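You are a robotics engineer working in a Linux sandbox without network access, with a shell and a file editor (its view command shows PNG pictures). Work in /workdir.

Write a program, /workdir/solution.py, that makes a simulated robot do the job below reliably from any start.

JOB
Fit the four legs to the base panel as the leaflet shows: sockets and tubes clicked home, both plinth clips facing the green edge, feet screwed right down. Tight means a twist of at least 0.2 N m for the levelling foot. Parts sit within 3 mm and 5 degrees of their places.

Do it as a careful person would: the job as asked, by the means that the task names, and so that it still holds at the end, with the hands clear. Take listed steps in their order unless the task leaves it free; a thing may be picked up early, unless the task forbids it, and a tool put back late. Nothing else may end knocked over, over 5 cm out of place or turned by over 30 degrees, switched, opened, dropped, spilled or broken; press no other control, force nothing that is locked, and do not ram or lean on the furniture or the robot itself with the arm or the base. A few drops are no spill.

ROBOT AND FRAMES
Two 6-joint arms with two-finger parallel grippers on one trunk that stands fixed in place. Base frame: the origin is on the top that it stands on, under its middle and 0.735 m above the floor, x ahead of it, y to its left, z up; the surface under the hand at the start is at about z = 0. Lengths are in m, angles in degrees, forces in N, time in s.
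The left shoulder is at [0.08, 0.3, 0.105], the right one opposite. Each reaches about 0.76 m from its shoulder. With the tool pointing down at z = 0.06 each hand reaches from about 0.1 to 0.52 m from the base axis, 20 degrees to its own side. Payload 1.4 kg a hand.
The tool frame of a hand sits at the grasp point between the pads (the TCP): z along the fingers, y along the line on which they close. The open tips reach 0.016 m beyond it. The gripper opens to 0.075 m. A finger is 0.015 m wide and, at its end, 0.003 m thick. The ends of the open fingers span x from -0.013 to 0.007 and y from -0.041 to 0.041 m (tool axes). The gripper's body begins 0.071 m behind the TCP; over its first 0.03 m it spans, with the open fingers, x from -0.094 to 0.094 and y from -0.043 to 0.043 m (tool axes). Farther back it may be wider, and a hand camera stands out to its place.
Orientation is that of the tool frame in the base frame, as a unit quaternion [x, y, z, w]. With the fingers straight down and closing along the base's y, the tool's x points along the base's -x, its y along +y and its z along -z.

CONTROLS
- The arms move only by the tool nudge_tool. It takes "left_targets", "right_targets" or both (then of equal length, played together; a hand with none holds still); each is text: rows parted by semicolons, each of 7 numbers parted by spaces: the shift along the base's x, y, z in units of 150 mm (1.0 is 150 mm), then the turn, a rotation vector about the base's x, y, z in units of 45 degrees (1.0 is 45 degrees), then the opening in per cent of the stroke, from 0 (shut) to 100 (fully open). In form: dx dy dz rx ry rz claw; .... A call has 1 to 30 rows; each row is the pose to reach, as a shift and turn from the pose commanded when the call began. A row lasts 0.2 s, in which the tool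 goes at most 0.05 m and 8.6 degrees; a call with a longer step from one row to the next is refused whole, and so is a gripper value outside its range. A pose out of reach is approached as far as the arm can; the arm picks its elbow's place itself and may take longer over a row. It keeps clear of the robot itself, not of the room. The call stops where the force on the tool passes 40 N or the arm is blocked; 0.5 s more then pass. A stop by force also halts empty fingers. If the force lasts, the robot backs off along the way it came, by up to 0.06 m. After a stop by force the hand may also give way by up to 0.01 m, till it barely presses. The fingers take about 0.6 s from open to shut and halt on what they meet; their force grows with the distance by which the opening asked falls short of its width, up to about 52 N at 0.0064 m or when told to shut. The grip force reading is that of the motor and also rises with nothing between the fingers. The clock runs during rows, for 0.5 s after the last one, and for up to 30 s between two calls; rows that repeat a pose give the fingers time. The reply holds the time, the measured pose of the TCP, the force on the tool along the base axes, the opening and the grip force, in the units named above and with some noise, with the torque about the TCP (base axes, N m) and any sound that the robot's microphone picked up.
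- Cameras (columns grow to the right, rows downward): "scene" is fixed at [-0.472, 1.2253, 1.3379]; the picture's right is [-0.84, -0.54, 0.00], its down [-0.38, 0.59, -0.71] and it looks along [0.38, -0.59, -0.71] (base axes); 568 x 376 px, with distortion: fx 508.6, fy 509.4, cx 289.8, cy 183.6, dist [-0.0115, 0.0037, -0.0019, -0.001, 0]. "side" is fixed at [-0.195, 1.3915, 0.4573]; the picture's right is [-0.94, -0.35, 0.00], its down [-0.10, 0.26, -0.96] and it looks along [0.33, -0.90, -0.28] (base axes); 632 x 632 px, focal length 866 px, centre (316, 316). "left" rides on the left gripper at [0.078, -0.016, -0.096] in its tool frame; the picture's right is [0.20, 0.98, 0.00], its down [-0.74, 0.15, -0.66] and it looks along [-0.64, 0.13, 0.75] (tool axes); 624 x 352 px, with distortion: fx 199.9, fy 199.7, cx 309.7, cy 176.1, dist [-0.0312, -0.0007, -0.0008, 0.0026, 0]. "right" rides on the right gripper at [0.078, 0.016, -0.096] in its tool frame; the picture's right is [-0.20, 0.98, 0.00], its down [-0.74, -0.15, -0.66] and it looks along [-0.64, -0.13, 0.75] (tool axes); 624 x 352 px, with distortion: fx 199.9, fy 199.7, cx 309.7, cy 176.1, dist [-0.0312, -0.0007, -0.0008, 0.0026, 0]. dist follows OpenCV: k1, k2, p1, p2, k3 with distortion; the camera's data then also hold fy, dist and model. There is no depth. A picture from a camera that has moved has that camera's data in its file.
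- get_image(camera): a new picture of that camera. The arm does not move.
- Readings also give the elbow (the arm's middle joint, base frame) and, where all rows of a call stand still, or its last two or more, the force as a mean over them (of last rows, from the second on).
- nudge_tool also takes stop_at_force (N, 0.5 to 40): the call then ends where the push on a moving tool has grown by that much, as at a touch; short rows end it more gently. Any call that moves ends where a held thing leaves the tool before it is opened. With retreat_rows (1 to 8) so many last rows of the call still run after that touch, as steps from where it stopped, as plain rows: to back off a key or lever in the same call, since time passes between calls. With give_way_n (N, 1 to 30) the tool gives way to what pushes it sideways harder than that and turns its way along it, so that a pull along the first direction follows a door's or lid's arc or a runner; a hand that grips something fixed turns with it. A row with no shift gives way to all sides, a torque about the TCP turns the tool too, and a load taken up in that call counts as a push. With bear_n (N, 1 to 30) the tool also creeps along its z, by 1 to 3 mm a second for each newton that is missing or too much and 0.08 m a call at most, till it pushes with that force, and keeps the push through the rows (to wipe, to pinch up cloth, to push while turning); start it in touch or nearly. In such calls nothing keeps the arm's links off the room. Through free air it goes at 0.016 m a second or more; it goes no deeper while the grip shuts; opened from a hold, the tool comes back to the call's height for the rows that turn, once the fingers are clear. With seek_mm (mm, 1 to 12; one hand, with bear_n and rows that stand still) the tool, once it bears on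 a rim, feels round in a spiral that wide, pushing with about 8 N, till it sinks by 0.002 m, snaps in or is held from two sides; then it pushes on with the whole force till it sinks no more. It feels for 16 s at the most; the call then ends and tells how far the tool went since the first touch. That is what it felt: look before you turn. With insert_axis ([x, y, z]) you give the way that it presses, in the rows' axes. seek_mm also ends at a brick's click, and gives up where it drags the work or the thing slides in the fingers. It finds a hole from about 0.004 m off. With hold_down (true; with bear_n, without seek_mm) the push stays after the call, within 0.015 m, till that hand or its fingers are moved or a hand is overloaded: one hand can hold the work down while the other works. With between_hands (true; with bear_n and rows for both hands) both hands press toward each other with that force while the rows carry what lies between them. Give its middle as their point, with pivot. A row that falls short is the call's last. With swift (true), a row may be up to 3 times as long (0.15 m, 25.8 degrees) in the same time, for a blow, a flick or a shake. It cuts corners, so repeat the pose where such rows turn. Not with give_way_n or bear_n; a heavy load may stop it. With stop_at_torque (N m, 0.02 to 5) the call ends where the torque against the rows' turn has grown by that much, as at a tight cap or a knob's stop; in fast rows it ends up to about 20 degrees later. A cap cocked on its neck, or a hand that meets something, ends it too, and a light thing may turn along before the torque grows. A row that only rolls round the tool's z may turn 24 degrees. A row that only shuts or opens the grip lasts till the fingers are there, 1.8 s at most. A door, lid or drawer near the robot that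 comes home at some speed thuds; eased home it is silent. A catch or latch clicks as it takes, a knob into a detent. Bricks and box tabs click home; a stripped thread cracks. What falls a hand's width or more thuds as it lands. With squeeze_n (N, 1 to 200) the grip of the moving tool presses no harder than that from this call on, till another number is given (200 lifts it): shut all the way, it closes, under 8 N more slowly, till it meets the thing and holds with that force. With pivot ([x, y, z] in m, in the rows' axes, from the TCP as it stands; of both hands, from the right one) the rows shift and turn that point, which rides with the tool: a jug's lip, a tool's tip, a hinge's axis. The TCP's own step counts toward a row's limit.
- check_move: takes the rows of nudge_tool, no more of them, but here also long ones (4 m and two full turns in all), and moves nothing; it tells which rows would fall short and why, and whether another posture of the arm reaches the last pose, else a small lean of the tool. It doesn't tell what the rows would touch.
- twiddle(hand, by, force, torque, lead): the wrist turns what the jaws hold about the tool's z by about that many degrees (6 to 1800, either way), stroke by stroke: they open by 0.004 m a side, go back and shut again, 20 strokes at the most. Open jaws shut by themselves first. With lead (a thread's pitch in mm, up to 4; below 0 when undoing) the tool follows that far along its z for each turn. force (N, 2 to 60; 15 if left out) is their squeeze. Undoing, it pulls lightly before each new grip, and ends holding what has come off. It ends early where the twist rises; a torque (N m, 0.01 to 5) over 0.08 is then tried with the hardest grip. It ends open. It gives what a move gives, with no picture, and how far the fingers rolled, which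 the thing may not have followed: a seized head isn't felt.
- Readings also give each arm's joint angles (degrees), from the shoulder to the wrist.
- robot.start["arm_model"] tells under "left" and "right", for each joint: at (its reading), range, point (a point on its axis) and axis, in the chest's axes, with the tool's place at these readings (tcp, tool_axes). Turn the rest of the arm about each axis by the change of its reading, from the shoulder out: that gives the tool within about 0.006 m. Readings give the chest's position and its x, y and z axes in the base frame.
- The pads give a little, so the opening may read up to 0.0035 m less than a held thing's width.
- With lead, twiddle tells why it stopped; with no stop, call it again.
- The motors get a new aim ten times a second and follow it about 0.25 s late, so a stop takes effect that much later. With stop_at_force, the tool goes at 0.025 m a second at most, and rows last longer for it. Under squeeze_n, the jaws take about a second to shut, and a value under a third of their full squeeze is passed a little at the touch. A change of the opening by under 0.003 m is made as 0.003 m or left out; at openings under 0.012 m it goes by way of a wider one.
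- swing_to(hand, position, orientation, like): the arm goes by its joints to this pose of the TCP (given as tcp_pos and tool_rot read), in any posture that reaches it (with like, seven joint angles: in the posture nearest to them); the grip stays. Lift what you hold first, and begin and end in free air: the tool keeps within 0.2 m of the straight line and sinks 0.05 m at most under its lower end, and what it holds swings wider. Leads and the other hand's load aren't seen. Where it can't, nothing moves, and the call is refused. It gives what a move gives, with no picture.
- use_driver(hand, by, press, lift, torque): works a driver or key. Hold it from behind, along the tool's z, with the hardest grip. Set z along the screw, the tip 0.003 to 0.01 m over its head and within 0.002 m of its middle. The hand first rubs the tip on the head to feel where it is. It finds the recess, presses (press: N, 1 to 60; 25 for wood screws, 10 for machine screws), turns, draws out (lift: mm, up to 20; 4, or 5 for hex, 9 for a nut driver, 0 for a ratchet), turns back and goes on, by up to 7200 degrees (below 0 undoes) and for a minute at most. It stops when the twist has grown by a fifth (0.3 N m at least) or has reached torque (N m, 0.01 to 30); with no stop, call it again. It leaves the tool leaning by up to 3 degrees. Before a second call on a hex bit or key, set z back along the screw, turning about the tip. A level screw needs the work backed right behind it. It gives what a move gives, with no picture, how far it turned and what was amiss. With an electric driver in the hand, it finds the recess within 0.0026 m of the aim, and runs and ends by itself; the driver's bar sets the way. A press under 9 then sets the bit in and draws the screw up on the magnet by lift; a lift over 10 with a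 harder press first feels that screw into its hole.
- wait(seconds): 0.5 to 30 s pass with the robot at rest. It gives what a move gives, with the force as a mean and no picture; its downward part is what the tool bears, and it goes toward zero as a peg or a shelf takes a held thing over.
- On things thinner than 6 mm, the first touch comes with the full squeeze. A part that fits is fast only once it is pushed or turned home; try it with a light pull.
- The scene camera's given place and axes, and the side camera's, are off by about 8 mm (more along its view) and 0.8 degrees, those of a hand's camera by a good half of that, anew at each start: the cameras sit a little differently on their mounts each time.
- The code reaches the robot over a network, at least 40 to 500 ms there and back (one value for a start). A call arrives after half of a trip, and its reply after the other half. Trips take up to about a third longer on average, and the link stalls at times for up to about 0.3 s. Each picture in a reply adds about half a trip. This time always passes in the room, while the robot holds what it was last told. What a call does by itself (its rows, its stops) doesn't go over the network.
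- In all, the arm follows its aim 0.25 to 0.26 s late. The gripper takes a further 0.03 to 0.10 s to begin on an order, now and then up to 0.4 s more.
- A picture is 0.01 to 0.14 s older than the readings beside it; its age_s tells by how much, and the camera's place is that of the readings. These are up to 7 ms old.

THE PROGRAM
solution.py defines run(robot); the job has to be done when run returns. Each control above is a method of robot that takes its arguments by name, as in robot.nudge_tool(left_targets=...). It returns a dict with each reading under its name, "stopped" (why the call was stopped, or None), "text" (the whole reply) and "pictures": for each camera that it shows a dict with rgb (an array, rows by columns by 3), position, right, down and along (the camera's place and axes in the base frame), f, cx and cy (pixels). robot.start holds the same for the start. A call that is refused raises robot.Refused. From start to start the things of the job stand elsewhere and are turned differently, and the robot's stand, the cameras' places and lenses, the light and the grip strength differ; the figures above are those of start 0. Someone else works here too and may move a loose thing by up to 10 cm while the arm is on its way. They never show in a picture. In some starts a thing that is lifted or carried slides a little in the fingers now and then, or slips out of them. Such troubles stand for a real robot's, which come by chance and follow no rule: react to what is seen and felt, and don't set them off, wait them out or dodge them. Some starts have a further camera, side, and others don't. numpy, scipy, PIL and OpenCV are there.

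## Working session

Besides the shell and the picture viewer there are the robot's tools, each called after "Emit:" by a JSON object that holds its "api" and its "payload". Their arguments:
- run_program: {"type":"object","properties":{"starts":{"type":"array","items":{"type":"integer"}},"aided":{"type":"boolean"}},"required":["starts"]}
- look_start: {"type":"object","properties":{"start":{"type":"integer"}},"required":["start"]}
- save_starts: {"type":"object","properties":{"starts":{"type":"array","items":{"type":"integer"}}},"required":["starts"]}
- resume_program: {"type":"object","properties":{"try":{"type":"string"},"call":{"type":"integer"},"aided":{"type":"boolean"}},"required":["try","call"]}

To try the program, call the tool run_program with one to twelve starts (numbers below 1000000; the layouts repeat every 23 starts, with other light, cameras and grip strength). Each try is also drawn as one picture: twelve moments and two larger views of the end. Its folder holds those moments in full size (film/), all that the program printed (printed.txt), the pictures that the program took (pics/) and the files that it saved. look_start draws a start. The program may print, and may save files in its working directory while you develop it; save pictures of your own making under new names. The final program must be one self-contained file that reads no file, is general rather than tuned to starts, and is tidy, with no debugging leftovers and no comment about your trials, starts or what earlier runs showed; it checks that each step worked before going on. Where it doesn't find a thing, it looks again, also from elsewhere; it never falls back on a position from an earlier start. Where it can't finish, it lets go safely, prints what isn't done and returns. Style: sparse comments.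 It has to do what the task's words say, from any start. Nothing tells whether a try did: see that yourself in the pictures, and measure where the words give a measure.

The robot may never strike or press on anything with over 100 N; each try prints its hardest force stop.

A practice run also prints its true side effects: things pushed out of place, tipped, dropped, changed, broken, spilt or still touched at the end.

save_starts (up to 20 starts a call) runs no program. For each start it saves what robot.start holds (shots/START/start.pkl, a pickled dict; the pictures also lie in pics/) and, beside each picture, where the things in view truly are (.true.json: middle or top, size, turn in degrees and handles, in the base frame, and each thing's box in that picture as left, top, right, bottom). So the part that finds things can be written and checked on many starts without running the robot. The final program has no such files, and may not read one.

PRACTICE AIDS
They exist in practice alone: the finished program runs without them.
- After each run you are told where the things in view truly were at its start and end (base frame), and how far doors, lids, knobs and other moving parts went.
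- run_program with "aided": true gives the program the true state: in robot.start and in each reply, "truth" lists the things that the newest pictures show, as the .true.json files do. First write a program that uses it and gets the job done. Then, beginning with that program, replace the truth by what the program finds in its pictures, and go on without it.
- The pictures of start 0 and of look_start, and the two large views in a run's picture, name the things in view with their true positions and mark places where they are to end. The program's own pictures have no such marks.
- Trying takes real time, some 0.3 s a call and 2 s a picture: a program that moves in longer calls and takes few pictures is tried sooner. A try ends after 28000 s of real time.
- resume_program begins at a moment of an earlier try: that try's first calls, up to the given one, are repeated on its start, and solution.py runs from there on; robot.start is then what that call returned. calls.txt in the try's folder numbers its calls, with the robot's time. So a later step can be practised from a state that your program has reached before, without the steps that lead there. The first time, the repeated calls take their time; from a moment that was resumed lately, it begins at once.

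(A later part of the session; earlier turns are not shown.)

```bash
cd /workdir/dev; cat vis.py shapes.py world.py
```

```text
# Shapes and pictures

class Shape:
    """A union of upright cylinders (r, z0, z1) and boxes (low, high)."""
    bias, contrast, bore, dark = 0.15, 0.15, 0.0, True

    def __init__(self, cylinders=(), boxes=()):
        self.cylinders, self.boxes = cylinders, [np.array(b, float) for b in boxes]

    def depth(self, eye, D, grow=0.0):
        """Where the rays eye + t D enter the shape; inf if they miss it."""
        best = np.full(len(D), np.inf)
        D = np.where(np.abs(D) < 1e-9, 1e-9, D)
        a, b = D[:, 0] ** 2 + D[:, 1] ** 2, D[:, 0] * eye[0] + D[:, 1] * eye[1]
        for r, z0, z1 in self.cylinders:
            disc = b * b - a * (eye[0] ** 2 + eye[1] ** 2 - (r + grow) ** 2)
            root = np.sqrt(np.maximum(disc, 0))
            ta, tb = (z0 - grow - eye[2]) / D[:, 2], (z1 + grow - eye[2]) / D[:, 2]
            near, far = np.maximum((-b - root) / a, np.minimum(ta, tb)), np.minimum((root - b) / a, np.maximum(ta, tb))
            if self.bore:
                root = np.sqrt(np.maximum(b * b - a * (eye[0] ** 2 + eye[1] ** 2 - (self.bore - grow) ** 2), 0))
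                near = np.where(np.abs(a * near + b) < root, (root - b) / a, near)
            best = np.where((disc > 0) & (near < far) & (far > 0), np.minimum(best, near), best)
        for lo, hi in self.boxes:
            ta, tb = (lo - grow - eye) / D, (hi + grow - eye) / D
            near, far = np.minimum(ta, tb).max(1), np.maximum(ta, tb).min(1)
            best = np.where((near < far) & (far > 0), np.minimum(best, near), best)
        return best

    def distance(self, P):
        """Signed distance of points to the shape."""
        r = np.hypot(P[..., 0], P[..., 1])
        sides = [np.stack([r - radius, np.maximum(z0 - P[..., 2], P[..., 2] - z1)], -1) for radius, z0, z1 in self.cylinders]
        sides += [np.maximum(lo - P, P - hi) for lo, hi in self.boxes]
        return np.min([np.linalg.norm(np.maximum(d, 0), axis=-1) + np.minimum(d.max(-1), 0) for d in sides], 0)

    def edges(self, eye, step):
        """Outline points, their tangents and the direction to the brighter side, which is zero where it may be either."""
        P, T, N = [], [], []
        d = np.hypot(eye[0], eye[1])
        for r, z0, z1 in self.cylinders:
            c = ring(int(np.clip(2 * np.pi * r / step, 10, 90)))
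            facing = c @ eye > r
            for z, up in ((z0, -1), (z1, 1)):
                k = c[facing != (up * (eye[2] - z) > 0)]
                P.append(r * k + z * EZ), T.append(np.cross(EZ, k)), N.append(k + up * EZ)
            if d > r:
                n = max(1, int((z1 - z0) / step))
                zs = z0 + (z1 - z0) * (np.arange(n) + 0.5) / n
                for s in (-1, 1):
                    k = rz(np.arctan2(eye[1], eye[0]) + s * np.arccos(r / d))[:, 0]
                    P.append(r * k + zs[:, None] * EZ), T.append(np.tile(EZ, (n, 1))), N.append(np.tile(k, (n, 1)))
        P, T, N = np.vstack(P), np.vstack(T), np.vstack(N)
        side = unit(np.cross(T, P - eye))
        side *= np.sign((side * N).sum(1))[:, None]
        free = np.isinf(self.depth(eye, P + 0.0002 * side - eye)) & np.isinf(self.depth(eye, P + 0.6 * step * side - eye))
        return P[free], T[free], side[free]


def stroke(a, b, n, bright):
    a, b = np.array(a, float), np.array(b, float)
    s = (np.arange(n)[:, None] + 0.5) / n
    return a + (b - a) * s, np.tile(unit(b - a), (n, 1)), np.tile(bright, (n, 1))


class Shot:
    def __init__(self, pic):
        self.rgb = pic['rgb']
        self.f, self.c = np.array([pic['f'], pic.get('fy', pic['f'])]), np.array([pic['cx'], pic['cy']])
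        self.dist = np.array(pic.get('dist', np.zeros(5)), float)
        self.gray = self.rgb.astype(np.float32).mean(2)
        self.gray /= np.percentile(self.gray, 80)
        self.h, self.w = self.gray.shape
        self.hidden = np.zeros((self.h, self.w), np.uint8)
        self.slopes = {}

    def project(self, Q):
        xy = Q[..., :2] / np.maximum(Q[..., 2:], 1e-3)
        x, y = xy[..., 0], xy[..., 1]
        k1, k2, p1, p2, k3 = self.dist
        r2 = np.minimum(x * x + y * y, 5.0)
        k = 1 + r2 * (k1 + r2 * (k2 + r2 * k3))
        return np.stack([x * k + 2 * p1 * x * y + p2 * (r2 + 2 * x * x), y * k + p1 * (r2 + 2 * y * y) + 2 * p2 * x * y], -1) * self.f + self.c

    def rays(self, uv):
        uv = np.asarray(uv, float).reshape(-1, 2)
        Q = np.c_[(uv - self.c) / self.f, np.ones(len(uv))]
        for _ in range(8):
            Q[:, :2] += (uv - self.project(Q)) / self.f
        return Q

    def sees(self, Q, border=3):
        uv = self.project(Q)
        ok = (Q[:, 2] > 0.02) & (uv >= border).all(1) & (uv[:, 0] < self.w - 1 - border) & (uv[:, 1] < self.h - 1 - border)
        i = np.where(ok[:, None], uv + 0.5, 0).astype(int)
        return ok & (self.hidden[i[:, 1], i[:, 0]] == 0)

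    def hide(self, Q, pixels):
        """Mask the convex hull of points in the camera's frame."""
        hull = [cv2.convexHull(self.project(Q[Q[:, 2] > 0.01]).astype(np.int32))]
        cv2.fillPoly(self.hidden, hull, 1)
        cv2.polylines(self.hidden, hull, True, 1, 2 * pixels)

    def slope(self, sigma):
        """Gradient of the root of the brightness, about 1 across an edge of full contrast."""
        if sigma not in self.slopes:
            g = cv2.GaussianBlur(np.sqrt(self.gray), (0, 0), sigma)
            gy, gx = np.gradient(g)
            self.slopes[sigma] = np.dstack([gx, gy]) * np.float32(2.5 * np.hypot(sigma, 0.8)) * (self.hidden == 0)[..., None]
        return self.slopes[sigma]


class Edges:
    """Edge points in the camera's frame, with how a small motion of them in that frame shows in the picture."""

    def __init__(self, shot, Q, T, N):
        self.shot, self.Q = shot, Q
        self.uv = shot.project(Q)
        A = np.stack([(shot.project(Q + 1e-6 * e) - self.uv) / 1e-6 for e in np.eye(3)], 2)
        t = unit(np.einsum('nij,nj->ni', A, T))
        n = np.stack([-t[:, 1], t[:, 0]], 1)
        self.n, self.either = np.where(np.einsum('ni,nij,nj->n', n, A, N)[:, None] < 0, -n, n), ~N.any(1)
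        self.flow = np.concatenate([A, np.cross(Q[:, None, :], A)], 2)
        self.J = np.einsum('ni,nij->nj', self.n, self.flow)

    def group(self, L, most, contrast):
        few = slice(None, None, 1 + len(self.Q) // most)
        return self.shot, self.uv[few], self.n[few] / contrast, self.either[few], self.flow[few] @ L

    def find(self, reach, least=0.02):
        """Offset along the normal to the best rise in brightness, and its height."""
        s = np.arange(-reach - 1.5, reach + 1.6, 0.5)
        t = np.stack([-self.n[:, 1], self.n[:, 0]], 1)
        line = self.uv[:, None, :] + s[None, :, None] * self.n[:, None, :]
        v = sum(cv2.remap(self.shot.gray, (line + k * t[:, None, :]).astype(np.float32), None, cv2.INTER_LINEAR, borderMode=cv2.BORDER_REPLICATE) for k in (-0.8, 0, 0.8)) / 3
        g = v[:, 4:] + v[:, 3:-1] - v[:, 1:-3] - v[:, :-4]
        s, g = s[2:-2], np.where(self.either[:, None], np.abs(g), g)
        peak = (g[:, 1:-1] >= g[:, 2:]) & (g[:, 1:-1] > g[:, :-2])
        k = (np.sqrt(np.maximum(g[:, 1:-1], 0)) * peak * np.exp(-0.5 * (s[1:-1] / reach) ** 2)).argmax(1) + 1
        i = np.arange(len(k))
        a, b, c = g[i, k - 1], g[i, k], g[i, k + 1]
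        off = s[k] + 0.25 * np.clip((a - c) / np.minimum(a - 2 * b + c, -1e-9), -1, 1)
        return off, np.where(peak[i, k - 1] & (b > 2 * least), b / 2, 0)


def outline(shot, shape, X, others=(), pixels=2.5):
    """Edges of the shape at pose X in the camera's frame that the others leave clear."""
    eye = inv(X)[:3, 3]
    P, T, N = shape.edges(eye, pixels * np.linalg.norm(eye) / shot.f[0])
    Q = apply(X, P)
    ok = shot.sees(Q)
    for other, Y in others:
        if ok.any():
            Z = inv(Y)
            depth = other.depth(Z[:3, 3], Q[ok] @ Z[:3, :3].T, 2.0 * np.linalg.norm(Z[:3, 3]) / shot.f[0])
            ok[ok] = np.isinf(depth) if other.dark == shape.dark else depth > 1
    return Edges(shot, Q[ok], T[ok] @ X[:3, :3].T, N[ok] @ X[:3, :3].T)


def search(groups, rng, count=1500):
    """The standard-normal x for which edges lie best on the pictures'; a group is (shot, uv, normals, either, shift per x)."""
    k = groups[0][-1].shape[2]
    reach = np.mean([np.sqrt((flow ** 2).sum((1, 2)).mean()) for *_, flow in groups])
    total = sum(len(group[1]) for group in groups)
    mean, root = np.zeros(k), np.eye(k)
    for sigma in [s for s in (5, 3.5, 2.5, 1.7, 1.2, 1.2) if s < max(reach / 2, 1.3)]:
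        x = (mean + rng.standard_normal((count, k)) @ root.T).astype(np.float32)
        x[0] = mean
        score = -0.002 * (x * x).sum(1)
        for shot, uv, n, either, flow in groups:
            p = uv.astype(np.float32) + (x @ flow.reshape(-1, k).T.astype(np.float32)).reshape(count, -1, 2)
            g = cv2.remap(shot.slope(sigma), p, None, cv2.INTER_LINEAR) * n.astype(np.float32)
            g = np.tanh(g[..., 0] + g[..., 1])
            score += np.where(either, 1.3 * np.abs(g) - 0.3, g).sum(1) / total
        top = x[np.argsort(-score)[:max(8, count // 40)]]
        mean = top[:4].mean(0)
        root = 1.2 * np.linalg.cholesky((top - mean).T @ (top - mean) / len(top) + 1e-4 * np.eye(k))
    return mean, score.max()


class Panel(Shape):
    """Origin in the middle of the top face; the green edge is at -x."""
    holes = np.array([[x, y, 0] for x in (-0.09, 0.09) for y in (-0.085, 0.085)])
    bias = 0.0

    def __init__(self):
        green, back, side = -0.126, 0.14, 0.132
        super().__init__(boxes=[([-back, -side, -0.018], [back, side, 0])])
        c = ring(20)
        parts = [stroke([green, -side, 0], [green, side, 0], 70, EX), stroke([back, -side, 0], [back, side, 0], 60, -EX)]
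        parts += [stroke([green, s * side, 0], [back, s * side, 0], 60, -s * EY) for s in (-1, 1)]
        parts += [(h + 0.0077 * c, np.cross(EZ, c), c) for h in self.holes]
        self.lines = [np.vstack(v).astype(float) for v in zip(*parts)]

    def edges(self, eye, step):
        return self.lines


class Clip(Shape):
    """Origin in the middle of the ring; the plate faces +x. It is grey, and its top face is the brightest."""
    bias, contrast, bore, dark = 0.0, 0.05, 0.0178, False

    def __init__(self, rim=0.0213, neck=0.007, inner=0.031, outer=0.035, wing=0.0235, top=0.009):
        super().__init__([(rim, -top, top)], [([rim - 0.002, -neck, -top], [inner, neck, top]), ([inner, -wing, -top], [outer, wing, top])])
        c = ring(30)
        k = c[(c[:, 0] < 0) | (np.abs(c[:, 1]) * rim > neck + 0.002)]
        parts = [(self.bore * c, np.cross(EZ, c), c), (rim * k, np.cross(EZ, k), -k), stroke([outer, -wing, 0], [outer, wing, 0], 14, -EX)]
        for s in (-1, 1):
            parts += [stroke([inner, s * (neck + 0.001), 0], [inner, s * wing, 0], 5, EX), stroke([rim, s * neck, 0], [inner, s * neck, 0], 4, -s * EY)]
        self.lines = [np.vstack(v).astype(float) for v in zip(*parts)]

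    def edges(self, eye, step):
        (rim, _, top), (low, high) = self.cylinders[0], self.boxes[1]
        P, T, N = self.lines
        facing = (((eye - P) * N).sum(1) < 0)[:, None]
        parts = [(P + top * EZ, T, N * facing), ((P - top * EZ)[facing[:, 0]], T[facing[:, 0]], 0 * N[facing[:, 0]])]
        corners = [np.array([x, y, 0]) for x in (low[0], high[0]) for y in (low[1], high[1])]
        corners += [rim * rz(np.arctan2(eye[1], eye[0]) + s * np.arccos(min(rim / np.hypot(*eye[:2]), 1)))[:, 0] for s in (-1, 1)]
        parts += [stroke(c - 0.8 * top * EZ, c + 0.8 * top * EZ, 5, 0 * EZ) for c in corners if np.hypot(*eye[:2]) > 0.4 * eye[2]]
        P, T, N = (np.vstack(v) for v in zip(*parts))
        free = self.depth(eye, P - eye, -0.0001) > 1
        return P[free], T[free], N[free]


SHAPES = {'panel': Panel(), 'clip': Clip(),
          'socket': Shape([(0.007, -0.022, -0.010), (0.029, -0.010, -0.0055), (0.0215, -0.0055, 0.022)]),
          'tube': Shape([(0.017, -0.0535, 0.02), (0.0151, 0.02, 0.0535)]),
          'foot': Shape([(0.0205, -0.021, 0.009), (0.0287, 0.009, 0.021)])}


# What is known of the arms and the parts

class Belief:
    """One covariance over the errors of both arms' geometry and of the places of all things."""
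    size = 80 + 6 * 40

    def __init__(self):
        self.P = np.zeros((self.size, self.size))
        self.members = []

    def join(self, member, sigma):
        taken = np.zeros(self.size + 1, bool)
        for m in self.members:
            taken[m.slot] = True
        start = next(i for i in range(self.size) if not taken[i:i + len(sigma)].any())
        member.slot, member.belief = slice(start, start + len(sigma)), self
        self.members.append(member)
        self.reset(member.slot, sigma)

    def reset(self, slot, sigma):
        self.P[slot], self.P[:, slot] = 0, 0
        self.P[slot, slot] = np.diag(np.square(sigma))

    def learn(self, A, H, g):
        """Take in a measurement of A @ error, with information matrix H and gradient g."""
        PA = self.P @ A.T
        M = np.linalg.inv(np.eye(len(H)) + H @ A @ PA)
        self.P -= PA @ M @ H @ PA.T
        self.P = (self.P + self.P.T) / 2
        step = PA @ M @ g
        for m in self.members:
            m.correct(step[m.slot])


def spread(xy, z, tilt, yaw):
    return np.array([xy, xy, z, tilt * DEG, tilt * DEG, yaw * DEG])


class Thing:
    """A part, placed in the frame of its parent: the room (None), another thing or a hand."""

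    def __init__(self, kind, T, parent=None):
        self.kind, self.shape, self.T, self.parent, self.below = kind, SHAPES[kind], T, parent, []

    @property
    def pose(self):
        return self.T if self.parent is None else self.parent.pose @ self.T

    def correct(self, d):
        if d.any():
            self.T = pose(nudge(d)[:3, :3] @ self.T[:3, :3], self.T[:3, 3] + d[:3])

    def jacobian(self):
        J = np.zeros((6, Belief.size)) if self.parent is None else self.parent.jacobian()
        J[:, self.slot] = adjoint((np.eye(4) if self.parent is None else self.parent.pose) @ shift(self.T[:3, 3]))
        return J

    def unrest(self):
        """How far a part that lies loose may be from its guessed pose."""
        return spread(0.003, 0.0004, 1.5 if 0.1 < abs(self.T[2, 2]) < 0.98 else 0.3, 5)

    def loosen(self, sigma):
        self.belief.P[self.slot, self.slot] += np.diag(np.square(sigma))

    def attach(self, parent):
        """From now on the thing moves with this parent."""
        before, T = self.jacobian(), self.pose
        self.parent, self.T = parent, T if parent is None else inv(parent.pose) @ T
        after = self.jacobian()
        own = after[:, self.slot].copy()
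        after[:, self.slot] = 0
        A, P = np.linalg.solve(own, before - after), self.belief.P
        rows = A @ P
        P[self.slot], P[:, self.slot] = rows, rows.T
        P[self.slot, self.slot] = rows @ A.T

    def bind(self, rows, misses, sigmas):
        """Take it as measured that rows @ (shift and turn in the parent's frame) = misses."""
        A = np.zeros((len(rows), Belief.size))
        A[:, self.slot] = rows
        H = np.diag(np.array(sigmas) ** -2.0)
        self.belief.learn(A, H, H @ misses)


class Linkage:
    """Where a hand and its camera truly are, given the joint readings."""
    OFFSET, LASH, FLEX, JITTER, BASE, MOUNT = (slice(a, b) for a, b in ((0, 6), (6, 12), (12, 18), (18, 24), (24, 30), (30, 36)))
    JITTER_SIGMA = np.array([0.06, 0.05, 0.05, 0.1, 0.08, 0.08]) * DEG

    def __init__(self, hand, belief):
        self.hand = hand
        self.x = np.r_[np.zeros(6), np.array([-0.14, -0.04, -0.02, -0.02, -0.08, -0.05, 0, 0.04, 0.05, 0.45, 0.45, 0]) * DEG,
                       np.zeros(18)]
        self.doubt = np.r_[np.array([0.8, 0.8, 0.8, 2.2, 1.6, 3, *[0.05] * 6, 0, 0.03, 0.03, 0.25, 0.25, 0]) * DEG,
                           self.JITTER_SIGMA, spread(0.006, 0.003, 0.8, 0), spread(0.003, 0.003, 0.3, 0.3)]
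        belief.join(self, self.doubt)
        self.q, self.lean, self.load = np.zeros(6), np.zeros(6), np.zeros(6)

    def correct(self, d):
        self.x += d

    def moved(self, q, lean):
        self.q, self.lean = q, lean
        self.x[self.JITTER] = 0
        self.belief.reset(slice(self.slot.start + self.JITTER.start, self.slot.start + self.JITTER.stop), self.JITTER_SIGMA)

    def stand(self):
        b = shift(arm_base(self.hand))
        return b @ nudge(self.x[self.BASE]) @ inv(b)

    def sag(self, q):
        return self.x[self.OFFSET] + self.x[self.FLEX] * weight_torque(*chain(self.hand, q))

    def angles(self):
        return self.q + self.sag(self.q) + self.x[self.LASH] * self.lean + self.x[self.JITTER] + self.x[self.FLEX] * self.load

    @property
    def pose(self):
        return self.stand() @ fk(self.hand, self.angles())

    @property
    def mount(self):
        return camera_mount(self.hand) @ nudge(self.x[self.MOUNT])

    @property
    def camera(self):
        return self.pose @ self.mount

    def readings_for(self, T):
        """The joint readings at which the tool truly is at T."""
        q = ik(self.hand, inv(self.stand()) @ T)
        return q - self.sag(q - self.x[self.OFFSET])

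    def frames(self, q):
        """The true tool pose and joint places for the readings q."""
        T, at, _ = chain(self.hand, q + self.sag(q))
        return self.stand() @ T, apply(self.stand(), at)

    def jacobian(self, camera=False):
        T, at, axes = chain(self.hand, self.angles())
        turn = adjoint(self.stand()) @ np.r_[np.cross(at, axes).T, axes.T]
        J = np.zeros((6, Belief.size))
        J[:, self.slot] = np.c_[turn, turn * self.lean, turn * (weight_torque(T, at, axes) + self.load), turn,
                                adjoint(shift(arm_base(self.hand))), adjoint(self.camera) * camera]
        return J


def covariance_root(S):
    w, V = np.linalg.eigh(S)
    return V * np.sqrt(np.maximum(w, 0))


class Fit:
    """The best match of a thing's outline in one picture, within what is known of its place."""

    def __init__(self, shot, link, thing, others, rng):
        self.quality, self.count, self.sound = 0.0, 0, False
        C = inv(link.camera)
        X = C @ thing.pose
        rest = [(o.shape, C @ o.pose) for o in others]
        e = outline(shot, thing.shape, X, rest)
        if len(e.Q) < 12:
            return
        self.A = adjoint(C) @ (thing.jacobian() - link.jacobian(camera=True))
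        S = self.A @ link.belief.P @ self.A.T
        L = covariance_root(S)
        z = np.zeros(6)
        if ((e.J @ L) ** 2).sum(1).mean() > 1.3 ** 2:
            z = L @ search([e.group(L, 70, thing.shape.contrast)], rng)[0]
        for reach, scale in ((3.0, 1.5), (2.5, 1.0), (2.0, 0.7), (2.0, 0.6)):
            e = outline(shot, thing.shape, nudge(z) @ X, rest)
            if len(e.Q) < 12:
                return
            off, rise = e.find(reach)
            off += thing.shape.bias
            w = np.minimum(rise / 0.12, 1) ** 2 / (1 + (off / scale) ** 2) ** 2
            w /= 0.3 ** 2 * (1 + w.sum() / 30)
            J = np.c_[e.J, np.ones(len(w))]
            H, g = J.T @ (J * w[:, None]), J.T @ (w * off)
            H[6, 6] += 1 / 0.15 ** 2
            self.H = H[:6, :6] - np.outer(H[:6, 6], H[:6, 6]) / H[6, 6]
            self.g = g[:6] - H[:6, 6] * g[6] / H[6, 6] + self.H @ z
            pull = np.linalg.solve(np.eye(6) + self.H @ S, self.g)
            last, z = z, S @ pull
        good = (rise > 0.04) & (np.abs(off - e.J @ (z - last)) < 0.8)
        self.edges, self.good, self.count, self.quality, self.surprise = e, good, len(good), good.mean(), np.sqrt(max(pull @ z, 0))
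        self.sound = self.count > (30 if thing.kind == 'panel' else 15) and self.quality > 0.6 and self.surprise < 5
```

```bash
cd /workdir/dev; cat cell.py; cat debug.py; cat replay.py; cat off.py
```

```text
# Looking round

FIRST_VIEWS = np.array([[25, -10, 100, 75, 40, -90], [0, 0, 85, 75, 40, -90], [-30, -5, 95, 75, 40, -90], [-35, -20, 100, 70, 0, 0]]) * DEG
COUNT = {'socket': 4, 'tube': 4, 'clip': 2, 'foot': 4}
PLAIN, FAINT = 0.67, 0.56


def sight(shot, C, cells):
    """How well a camera at each of the poses C sees each spot of the table."""
    Q = apply(inv(C), np.c_[cells, np.full(len(cells), 0.02)])
    d2 = (Q ** 2).sum(-1)
    return shot.sees(Q.reshape(-1, 3), 15).reshape(d2.shape) * (C[..., 2, 3, None] ** 2 / d2) ** 3 / d2


class Cell(Room):
    def __init__(self, robot):
        self.belief, self.rng, self.last_seen = Belief(), np.random.default_rng(0), {}
        super().__init__([Arm(robot, hand, self.belief) for hand in SIGN])

    def travel(self, arm, goal, opening=None):
        if not np.isfinite(goal).all():
            raise Halted('the %s arm cannot reach there' % arm.hand)
        arm.resync()
        if opening is not None and abs(opening - arm.opening) > 0.002:
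            arm.grip(opening)
        path = self.route(arm, goal, self.rng) or self.route(arm, goal, self.rng, room=0.006)
        note('travel', arm.hand, goal / DEG, path and len(path))
        if path is None:
            raise Halted('the %s arm found no clear way' % arm.hand)
        arm.follow(path, 0.9)

    def park(self, arm):
        if not parked(arm):
            self.travel(arm, mirrored(arm, PARKED))

    def match(self, shot, things, least=0.0):
        """Learn from where the picture shows these things; gives their fits."""
        arm, fits = shot.arm, {}
        now = arm.q, arm.lean
        if shot.joints[0] is not arm.q:
            arm.moved(*shot.joints)
        for thing in things:
            if np.linalg.norm(thing.pose[:3, 3] - arm.camera[:3, 3]) < 0.6:
                fit = fits[thing] = Fit(shot, arm, thing, [o for o in self.parts if o is not thing], self.rng)
                fit.sound &= fit.quality > least
                if fit.sound:
                    self.belief.learn(fit.A, fit.H, fit.g)
        note('fits', shot, fits)
        if now[0] is not arm.q:
            arm.moved(*now)
        return fits

    def rematch(self, shot, thing, sigma, least):
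        """Look for a thing that may have been jolted by sigma; nothing changes unless it fits better than least."""
        before = self.belief.P.copy()
        thing.loosen(sigma)
        fit = self.match(shot, [thing], least)[thing]
        if not fit.sound:
            self.belief.P = before
        return fit

    def views(self, shots):
        out = []
        for shot in shots:
            now = shot.arm.q, shot.arm.lean
            shot.arm.moved(*shot.joints)
            out.append((shot, shot.arm.camera))
            shot.arm.moved(*now)
        return out

    def calibrate(self, arm, shots):
        """Find the panel in the pictures and tie the arm's geometry to it."""
        guesses = [(*panel_guess(shot, C), shot, C) for shot, C in self.views(shots)]
        now = arm.q, arm.lean
        for score, T, shot, C in sorted(guesses, key=lambda g: -g[0]):
            if score > 1.2:
                if self.panel is None:
                    self.panel = Thing('panel', T)
                    self.belief.join(self.panel, spread(0.05, 0.0002, 0.02, 8))
                arm.moved(*shot.joints)
                H, back = np.diag(spread(0.012, 0.015, 6, 4) ** -2.0), inv(self.panel.T)
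                self.belief.learn(adjoint(back) @ (self.panel.jacobian() - arm.jacobian(camera=True)), H, H @ twist(back @ arm.camera @ inv(C) @ T))
                arm.moved(*now)
                if any(fit.sound for fit in self.match(shot, [self.panel]).values()):
                    return sum(fit.sound for other in shots if other is not shot for fit in self.match(other, [self.panel]).values()) > 0
        return False

    def scan(self, arm, cells, shots, most, need):
        """Take more pictures until these spots of the table are well seen."""
        Q = mirrored(arm, self.rng.uniform([-70, -25, 45, 45, -45, -110], [115, 55, 125, 84, 45, 110], (9000, 6)) * DEG)
        T = arm.frames(Q)[0]
        C = T @ arm.mount
        keep = np.flatnonzero((C[:, 2, 2] < -0.8) & (C[:, 2, 3] < 0.36) & (T[:, 2, 3] > 0.15))[:900]
        gains = sight(arm.shot, C[keep], cells)
        seen = sum(sight(shot, camera, cells) for shot, camera in self.views(shots)) + np.zeros(len(cells))
        for _ in range(most):
            gain = (np.sqrt(np.minimum(seen + gains, need)) - np.sqrt(np.minimum(seen, need))).mean(1) / np.sqrt(need)
            if gain.max() < 0.03:
                break
            for i in np.argsort(0.02 * np.abs(Q[keep] - arm.q).max(1) - gain / gain.max() * 0.2)[:60]:
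                if self.clearance(arm, Q[keep[i]][None], arm.opening)[0] > 0.03 and self.route(arm, Q[keep[i]], self.rng):
                    self.travel(arm, Q[keep[i]])
                    shots.append(arm.look())
                    self.match(shots[-1], [self.panel])
                    seen += gains[i]
                    break

    def add(self, kind, T):
        part = Thing(kind, T)
        self.belief.join(part, part.unrest())
        self.parts.append(part)
        return part

    def drop(self, part):
        """Forget a part that is not where it was thought to be."""
        self.last_seen[part.kind] = part.pose[:2, 3]
        self.parts.remove(part)
        self.belief.members.remove(part)

    def missing(self, kind):
        return COUNT[kind] - sum(p.kind == kind for p in self.parts)

    def over_panel(self):
        return np.abs(self.on_panel(GRID)).max(0) < 0.14

    def take_stock(self, views, area, fallen=(), least=FAINT):
        """Check the loose parts in this area against the views, and add those that are new."""
        for part in [p for p in self.parts if p.parent is None and area[cell_of(p.T[:2, 3])]]:
            score = judge(best_views(views, part.T[:3, 3]), part.kind, part.T, [p for p in self.parts if p is not part], spread(0.002, 0, 0, 3), self.rng)[0]
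            if 0 != score < 0.45:
                note('gone', part.kind, part.T[:3, 3], score)
                self.drop(part)
        for part in self.parts:
            area = area & (np.linalg.norm(GRID[:, :, None] - beads(part.kind, part.pose)[0][:, :2], axis=3).min(2) > 0.028)
        new = []
        for score, kind, T in detect(views, area, PANEL_TOP * self.over_panel(), self.parts, fallen, least, self.rng):
            note('found', kind, score, T[:3, 3], T[:3, 2])
            if self.missing(kind) and all(clearance(kind, T, p.kind, p.pose) > -0.012 for p in self.parts):
                new.append(self.add(kind, T))
        return new

    def search(self, kind):
        """Look for a missing part: near where one was last seen, then all over the table, then also beside it and for fainter signs."""
        table, (u, v) = self.table() | self.over_panel(), self.on_panel(GRID)
        beside = (u < 0.37) & (v > 0.2) & (v < 0.8) & (GRID[..., 0] > 0.02)
        stages = [(table, 7, PLAIN), (table | beside, 10, FAINT)]
        if kind in self.last_seen:
            distance = np.linalg.norm(GRID - self.last_seen[kind], axis=2)
            stages[:0] = [((table | beside) & (distance < radius), pictures, PLAIN) for radius, pictures in ((0.14, 3), (0.3, 4))]
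        nearest = np.linalg.norm(GRID - arm_base('left')[:2], axis=2) < np.linalg.norm(GRID - arm_base('right')[:2], axis=2) + 0.05
        for area, pictures, least in stages:
            shots = []
            for arm, share in zip(self.arms, (area & nearest, area & ~nearest)):
                if share.sum() > 0.2 * area.sum():
                    self.park(arm.other)
                    self.scan(arm, GRID[::8, ::8][share[::8, ::8]], shots, pictures, 14.0)
            new = self.take_stock(self.views(shots), area, [kind], least) if shots else []
            for shot in shots:
                self.match(shot, new)
            if not self.missing(kind):
                return

    def survey(self):
        shots = []
        for arm in self.arms:
            T = fk(arm.hand, arm.q)
            arm.swing(ik(arm.hand, raised(T, max(0.14 - T[2, 3], 0))))
        for arm in self.arms:
            own = []
            for q in [*FIRST_VIEWS, *(FIRST_VIEWS[::-1] + np.array([-12, 0, 0, 0, 0, 10]) * DEG)]:
                self.travel(arm, mirrored(arm, q), 0.0)
                own.append(arm.look())
                if len(own) % len(FIRST_VIEWS) == 0 and self.calibrate(arm, own):
                    break
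            else:
                raise Halted('the panel was not found')
            shots += own
            v = -SIGN[arm.hand] * self.on_panel(GRID)[1]
            self.scan(arm, GRID[::8, ::8][(self.table() & (v > 0) & (v < 0.52))[::8, ::8]], shots, 6, 9.0)
            self.park(arm)
        views = self.views(shots)
        self.litter = litter(views, self.over_panel())
        self.take_stock(views, self.table())
        for arm in self.arms:
            self.belief.reset(arm.slot, 0.5 * arm.doubt)
        self.belief.reset(self.panel.slot, spread(0.002, 0.0002, 0.02, 0.5))
        for shot in shots:
            self.match(shot, [self.panel] + self.parts)
        self.floor = 0.0

    def observe(self, arm, first=(), without=None):
        """Take a picture and bring all that it shows up to date."""
        shot = arm.look()
        rest = sorted((p for p in self.parts if p not in first and p is not without), key=lambda p: np.linalg.norm(p.pose[:3, 3] - arm.camera[:3, 3]))
        fits = self.match(shot, [self.panel, *rest[:8], *first])
        fit = fits.get(self.panel)
        if fit and fit.count > 60 and fit.quality < 0.4 and self.rematch(shot, self.panel, spread(0.004, 0.002, 1, 2), 0.7).sound:
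            fits = self.match(shot, first)
        return fits

    def viewpoints(self, arm, part, taken):
        """Joints from which the camera has the part in plain sight from the front, with their costs."""
        azimuth, tilt, gap, u, v = self.rng.uniform([-120, -25, 0.14, 0.15, 0.12], [120, 50, 0.28, 0.85, 0.6], (4000, 5)).T
        R, rays = tool_rot(azimuth * DEG, tilt * DEG), unit(arm.shot.rays(np.c_[u * arm.shot.w, v * arm.shot.h]))
        toward = -np.einsum('nij,nj->ni', R @ arm.mount[:3, :3], rays)
        Q = arm.readings_for(pose(R, part.pose[:3, 3] + gap[:, None] * toward - R @ arm.mount[:3, 3]))
        bearing = unit(toward[:, :2])
        cost = 0.1 * np.abs(Q - arm.q).max(1) + 4 * gap + 0.5 * bearing[:, 0] + 0.6 * np.abs(toward[:, 2] - 0.6) + sum(2 * np.maximum(bearing @ b - 0.6, 0) for b in taken)
        whole = arm.shot.sees(((gap[:, None] * rays)[:, None] + 0.04 * ring(8)).reshape(-1, 3)).reshape(-1, 8).all(1)
        keep = np.flatnonzero((margin(Q) > 6 * DEG) & (toward[:, 2] > 0.3) & (toward[:, 2] < 0.85) & whole)
        keep = keep[np.argsort(cost[keep])[:150]]
        keep = keep[self.clearance(arm, Q[keep], STROKE, resting=True) > 0.02] if len(keep) else keep
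        return [(cost[i], arm, Q[i], bearing[i]) for i in keep]

    def inspect(self, part, count):
        """Bring a hand's camera to up to count viewpoints of a part on the panel, one after another; yields that arm."""
        taken = []
        for _ in range(count):
            for _, arm, q, bearing in sorted((v for arm in self.arms for v in self.viewpoints(arm, part, taken)), key=lambda v: v[0]):
                back = inv(arm.frames(q)[0] @ arm.mount)
                if len(outline(arm.shot, part.shape, back @ part.pose, [(o.shape, back @ o.pose) for o in self.parts if o is not part]).Q) > 25:
                    self.park(arm.other)
                    self.travel(arm, q)
                    taken.append(bearing)
                    yield arm
                    break

import pickle, traceback
np.set_printoptions(linewidth=250, suppress=True, precision=3)
MM = np.array([1e3, 1e3, 1e3, 57.3, 57.3, 57.3])
DBG = dict(time=0.0, calls=0, pic=0, truth=[])
TRUE_NAME = {'socket': 'leg socket', 'tube': 'leg tube', 'foot': 'levelling foot', 'clip': 'plinth clip'}


def fmt(a):
    if isinstance(a, (float, np.floating)):
        return '%.4g' % a
    if isinstance(a, np.ndarray):
        big = np.nanmax(np.abs(np.where(np.isfinite(a), a, 0)), initial=0) > 1.0001
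        return str(np.round(a, 1 if big else 3).tolist()).replace(',', '').replace('1000.0', '-').replace('inf', '-')
    return str(a)


def note(tag, *args):
    if tag == 'fits':
        shot, fits = args
        im = cv2.resize(shot.rgb, None, fx=1.5, fy=1.5, interpolation=cv2.INTER_CUBIC)
        edge = cv2.morphologyEx(cv2.resize(shot.hidden, im.shape[1::-1], interpolation=cv2.INTER_NEAREST), cv2.MORPH_GRADIENT, np.ones((2, 2))) > 0
        im[edge] = (70, 70, 160)
        for f in fits.values():
            if f.count:
                for u, g in zip(f.edges.uv, f.good):
                    cv2.circle(im, tuple(np.round(((u + 0.5) * 1.5 - 0.5) * 16).astype(int).tolist()), 10, ((0, 255, 0) if f.sound else (255, 255, 0)) if g else (255, 0, 0), -1, cv2.LINE_AA, 4)
        DBG['pic'] += 1
        cv2.imwrite('v%03d.jpg' % DBG['pic'], im[:, :, ::-1], [cv2.IMWRITE_JPEG_QUALITY, 88])
        args = ['v%03d' % DBG['pic']] + ['%s%d/%.2f/%.1f%s' % (t.kind[0], f.count, f.quality, f.surprise, '' if f.sound else '!') for t, f in fits.items() if f.count]
    if tag == 'checkpoint':
        with open('state%04d.pkl' % DBG['calls'], 'wb') as f:
            f.write(freeze(args[0]))
        args = []
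    if tag == 'truth':
        arm, part = args
        near = [t for t in DBG['truth'] if t['name'] == TRUE_NAME[part.kind]]
        near.sort(key=lambda t: np.linalg.norm(np.array(t['centre']) - part.pose[:3, 3]))
        args = [part.pose[:3, 3]] + [(t['centre'], t['yaw'], t['tilt']) for t in near[:1]]
    with open('notes.txt', 'a') as f:
        f.write('%.0f #%d %s %s\n' % (DBG['time'], DBG['calls'], tag, ' '.join(fmt(a) for a in args)))


def freeze(job):
    import io, pickle, zlib
    named = {id(v): k for k, v in globals().items() if isinstance(v, type) and v.__module__ == Cell.__module__}
    named[id(type(job))] = 'JOB'
    named.update({id(v): 'SHAPES[%r]' % k for k, v in SHAPES.items()})

    class P(pickle.Pickler):
        def persistent_id(self, o):
            return 'ROBOT' if o is job.arms[0].robot else named.get(id(o))

        def reducer_override(self, o):
            if isinstance(o, Shot):
                return object.__new__, (Shot,), {k: v for k, v in vars(o).items() if k not in ('rgb', 'gray', 'slopes')}
            return (object.__new__, (type(o),), vars(o)) if id(type(o)) in named else NotImplemented
    out = io.BytesIO()
    P(out).dump((job, dict(DBG)))
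    return zlib.compress(out.getvalue())


def thaw(blob, robot):
    import io, pickle, zlib

    class U(pickle.Unpickler):
        def persistent_load(self, name):
            return robot if name == 'ROBOT' else eval(name)
    job, dbg = U(io.BytesIO(zlib.decompress(blob))).load()
    DBG.update(dbg)
    return job


class Tap:
    def __init__(self, robot):
        self.robot, self.start = robot, robot.start
        self.Refused = robot.Refused

    def __getattr__(self, name):
        def call(**kw):
            r = getattr(self.robot, name)(**kw)
            DBG['calls'] += 1
            with open('replies.pkl', 'ab') as f:
                pickle.dump((DBG['calls'], name, kw, {k: ({c: {a: b for a, b in p.items() if a != 'rgb'} for c, p in v.items()} if k == 'pictures' else v) for k, v in r.items() if k != 'truth' or name == 'get_image'}), f)
            DBG['time'] = r.get('time', DBG['time'])
            DBG['truth'] = r.get('truth') or DBG['truth']
            odd = [t for t in r['text'].split('\n') if not t.startswith(('left', 'right', 'time', 'chest', 'truth', 'stops so')) and name != 'get_image']
            if odd:
                note('said', odd)
            return r
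        return call


_run, JOB = run, Job


def run(robot):
    try:
        if 'STATE' in globals():
            import base64
            tap = Tap(robot)
            job = thaw(base64.b64decode(STATE), tap)
            globals()['Job'] = lambda robot: job
            _run(tap)
        else:
            _run(Tap(robot))
    except Exception:
        note('crash', traceback.format_exc())
        print(traceback.format_exc()[-400:])
    note('end')
# replay.py run state : re-runs the run's own solution on its recorded replies; dumps what take_stock was given
import sys,pickle,json,os,glob,numpy as np,cv2
run,n=sys.argv[1],int(sys.argv[2]);a,b=run.split('_');D='/workdir/runs/%03d_start%s/'%(int(a),b)
G={'__name__':'sol'};exec(compile(open(D+'solution.py').read(),'sol','exec'),G)
reps=[]
with open(D+'replies.pkl','rb') as f:
    while True:
        try: reps.append(pickle.load(f))
        except EOFError: break
pics=sorted(glob.glob(D+'pics/*.json'))
by={}
for p in pics:
    j=json.load(open(p))
    if 'position' in j: by[(p.rsplit('_',1)[1][:-5],tuple(j['position']),j.get('age_s'))]=p[:-5]+'.png'
class Refused(Exception): pass
class Robot:
    Refused=Refused
    def __init__(s): s.i=n;s.start=pickle.load(open('/workdir/shots/%s/start.pkl'%(b if n==0 else 0),'rb'))
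    def __getattr__(s,name):
        def call(**kw):
            if s.i>=len(reps): raise SystemExit
            c,nm,k,r=reps[s.i];s.i+=1
            assert nm==name,(c,nm,name)
            if name=='get_image':
                for cam,p in r['pictures'].items():
                    p['rgb']=cv2.imread(by[(cam,tuple(p['position']),p.get('age_s'))])[:,:,::-1].copy()
            return r
        return call
R=Robot()
G['note']=lambda tag,*a: print(R.i,tag,*[G['fmt'](x) for x in a]) if tag in('found','gone','TROUBLE') else None
job=G['thaw'](open(D+'state%04d.pkl'%n,'rb').read(),R) if n else G['Job'](R)
old=G['Cell'].take_stock
def ts(self,views,area,fallen=()):
    pickle.dump(dict(views=[(dict(rgb=s.rgb,f=s.f[0],fy=s.f[1],cx=s.c[0],cy=s.c[1],dist=s.dist),s.hidden,C) for s,C in views],area=area,fallen=fallen,panel=self.panel.T,
      parts=[(p.kind,p.pose,p.parent is not None) for p in self.parts],litter=self.litter,truth=[r for c,nm,k,r in reps[:R.i] if r.get('truth')][-len(views):]),open('/workdir/tmp/stock_%s_%d.pkl'%(run,R.i),'wb'))
    if n==0: raise SystemExit
    return old(self,views,area,fallen)
G['Cell'].take_stock=ts
G['Job']=lambda r: job
G['_run'](R)
import sys,json,glob,time,pickle
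for f in 'kin vis shapes world find arm room cell plan job'.split(): exec(compile(open('/workdir/dev/%s.py'%f).read(),'/workdir/dev/%s.py'%f,'exec'))
np.set_printoptions(linewidth=220,suppress=True,precision=2)
def note(*a): pass
KIND={'leg socket':'socket','leg tube':'tube','levelling foot':'foot','plinth clip':'clip'}
PANEL={**{s:(.365,.065) for s in (3,7,9,13,17,18,22)},14:(.365,-.035),2:(.315,.115)}
def things(s):
    T=[]
    for f in sorted(glob.glob(f'/workdir/shots/{s}/pics/*.true.json')):
        for t in json.load(open(f))['things']:
            if t['name'] in KIND and not any(u['name']==t['name'] and u['centre']==t['centre'] for u in T): T.append(t)
    return T
class R: start=pickle.load(open('/workdir/shots/0/start.pkl','rb'))
def scene(s,seed=0):
    job=Job(R);rng=np.random.default_rng(seed);job.floor=0
    job.panel=Thing('panel',shift([*PANEL.get(s,(.365,.165)),.018]));job.belief.join(job.panel,spread(.001,.001,.1,.1))
    for t in things(s):
        k=KIND[t['name']];c=np.array(t['centre']);yaw=t['yaw']*DEG
        if k=='socket': yaw=rng.uniform(0,6.3) if seed or s not in (0,8,10) else {0:-167,8:160,10:177}[s]*DEG
        Rm=rz(yaw)@ry(t['tilt']*DEG)
        if k=='clip': Rm=rz(yaw-np.pi/2);c=c-0.007*Rm[:,0]
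        job.add(k,pose(Rm,c))
    for a in job.arms: a.q=mirrored(a,PARKED)
    return job
def state(run,n):
    src=open('/workdir/dev/debug.py').read()
    exec(src.split('def note')[0]+'def freeze'+src.split('def freeze')[1].split('class Tap')[0]+'\nJOB=Job\nnp.set_printoptions(precision=3)',globals())
    a,b=run.split('_')
    return thaw(open('/workdir/runs/%03d_start%s/state%04d.pkl'%(int(a),b,n),'rb').read(),R)
```

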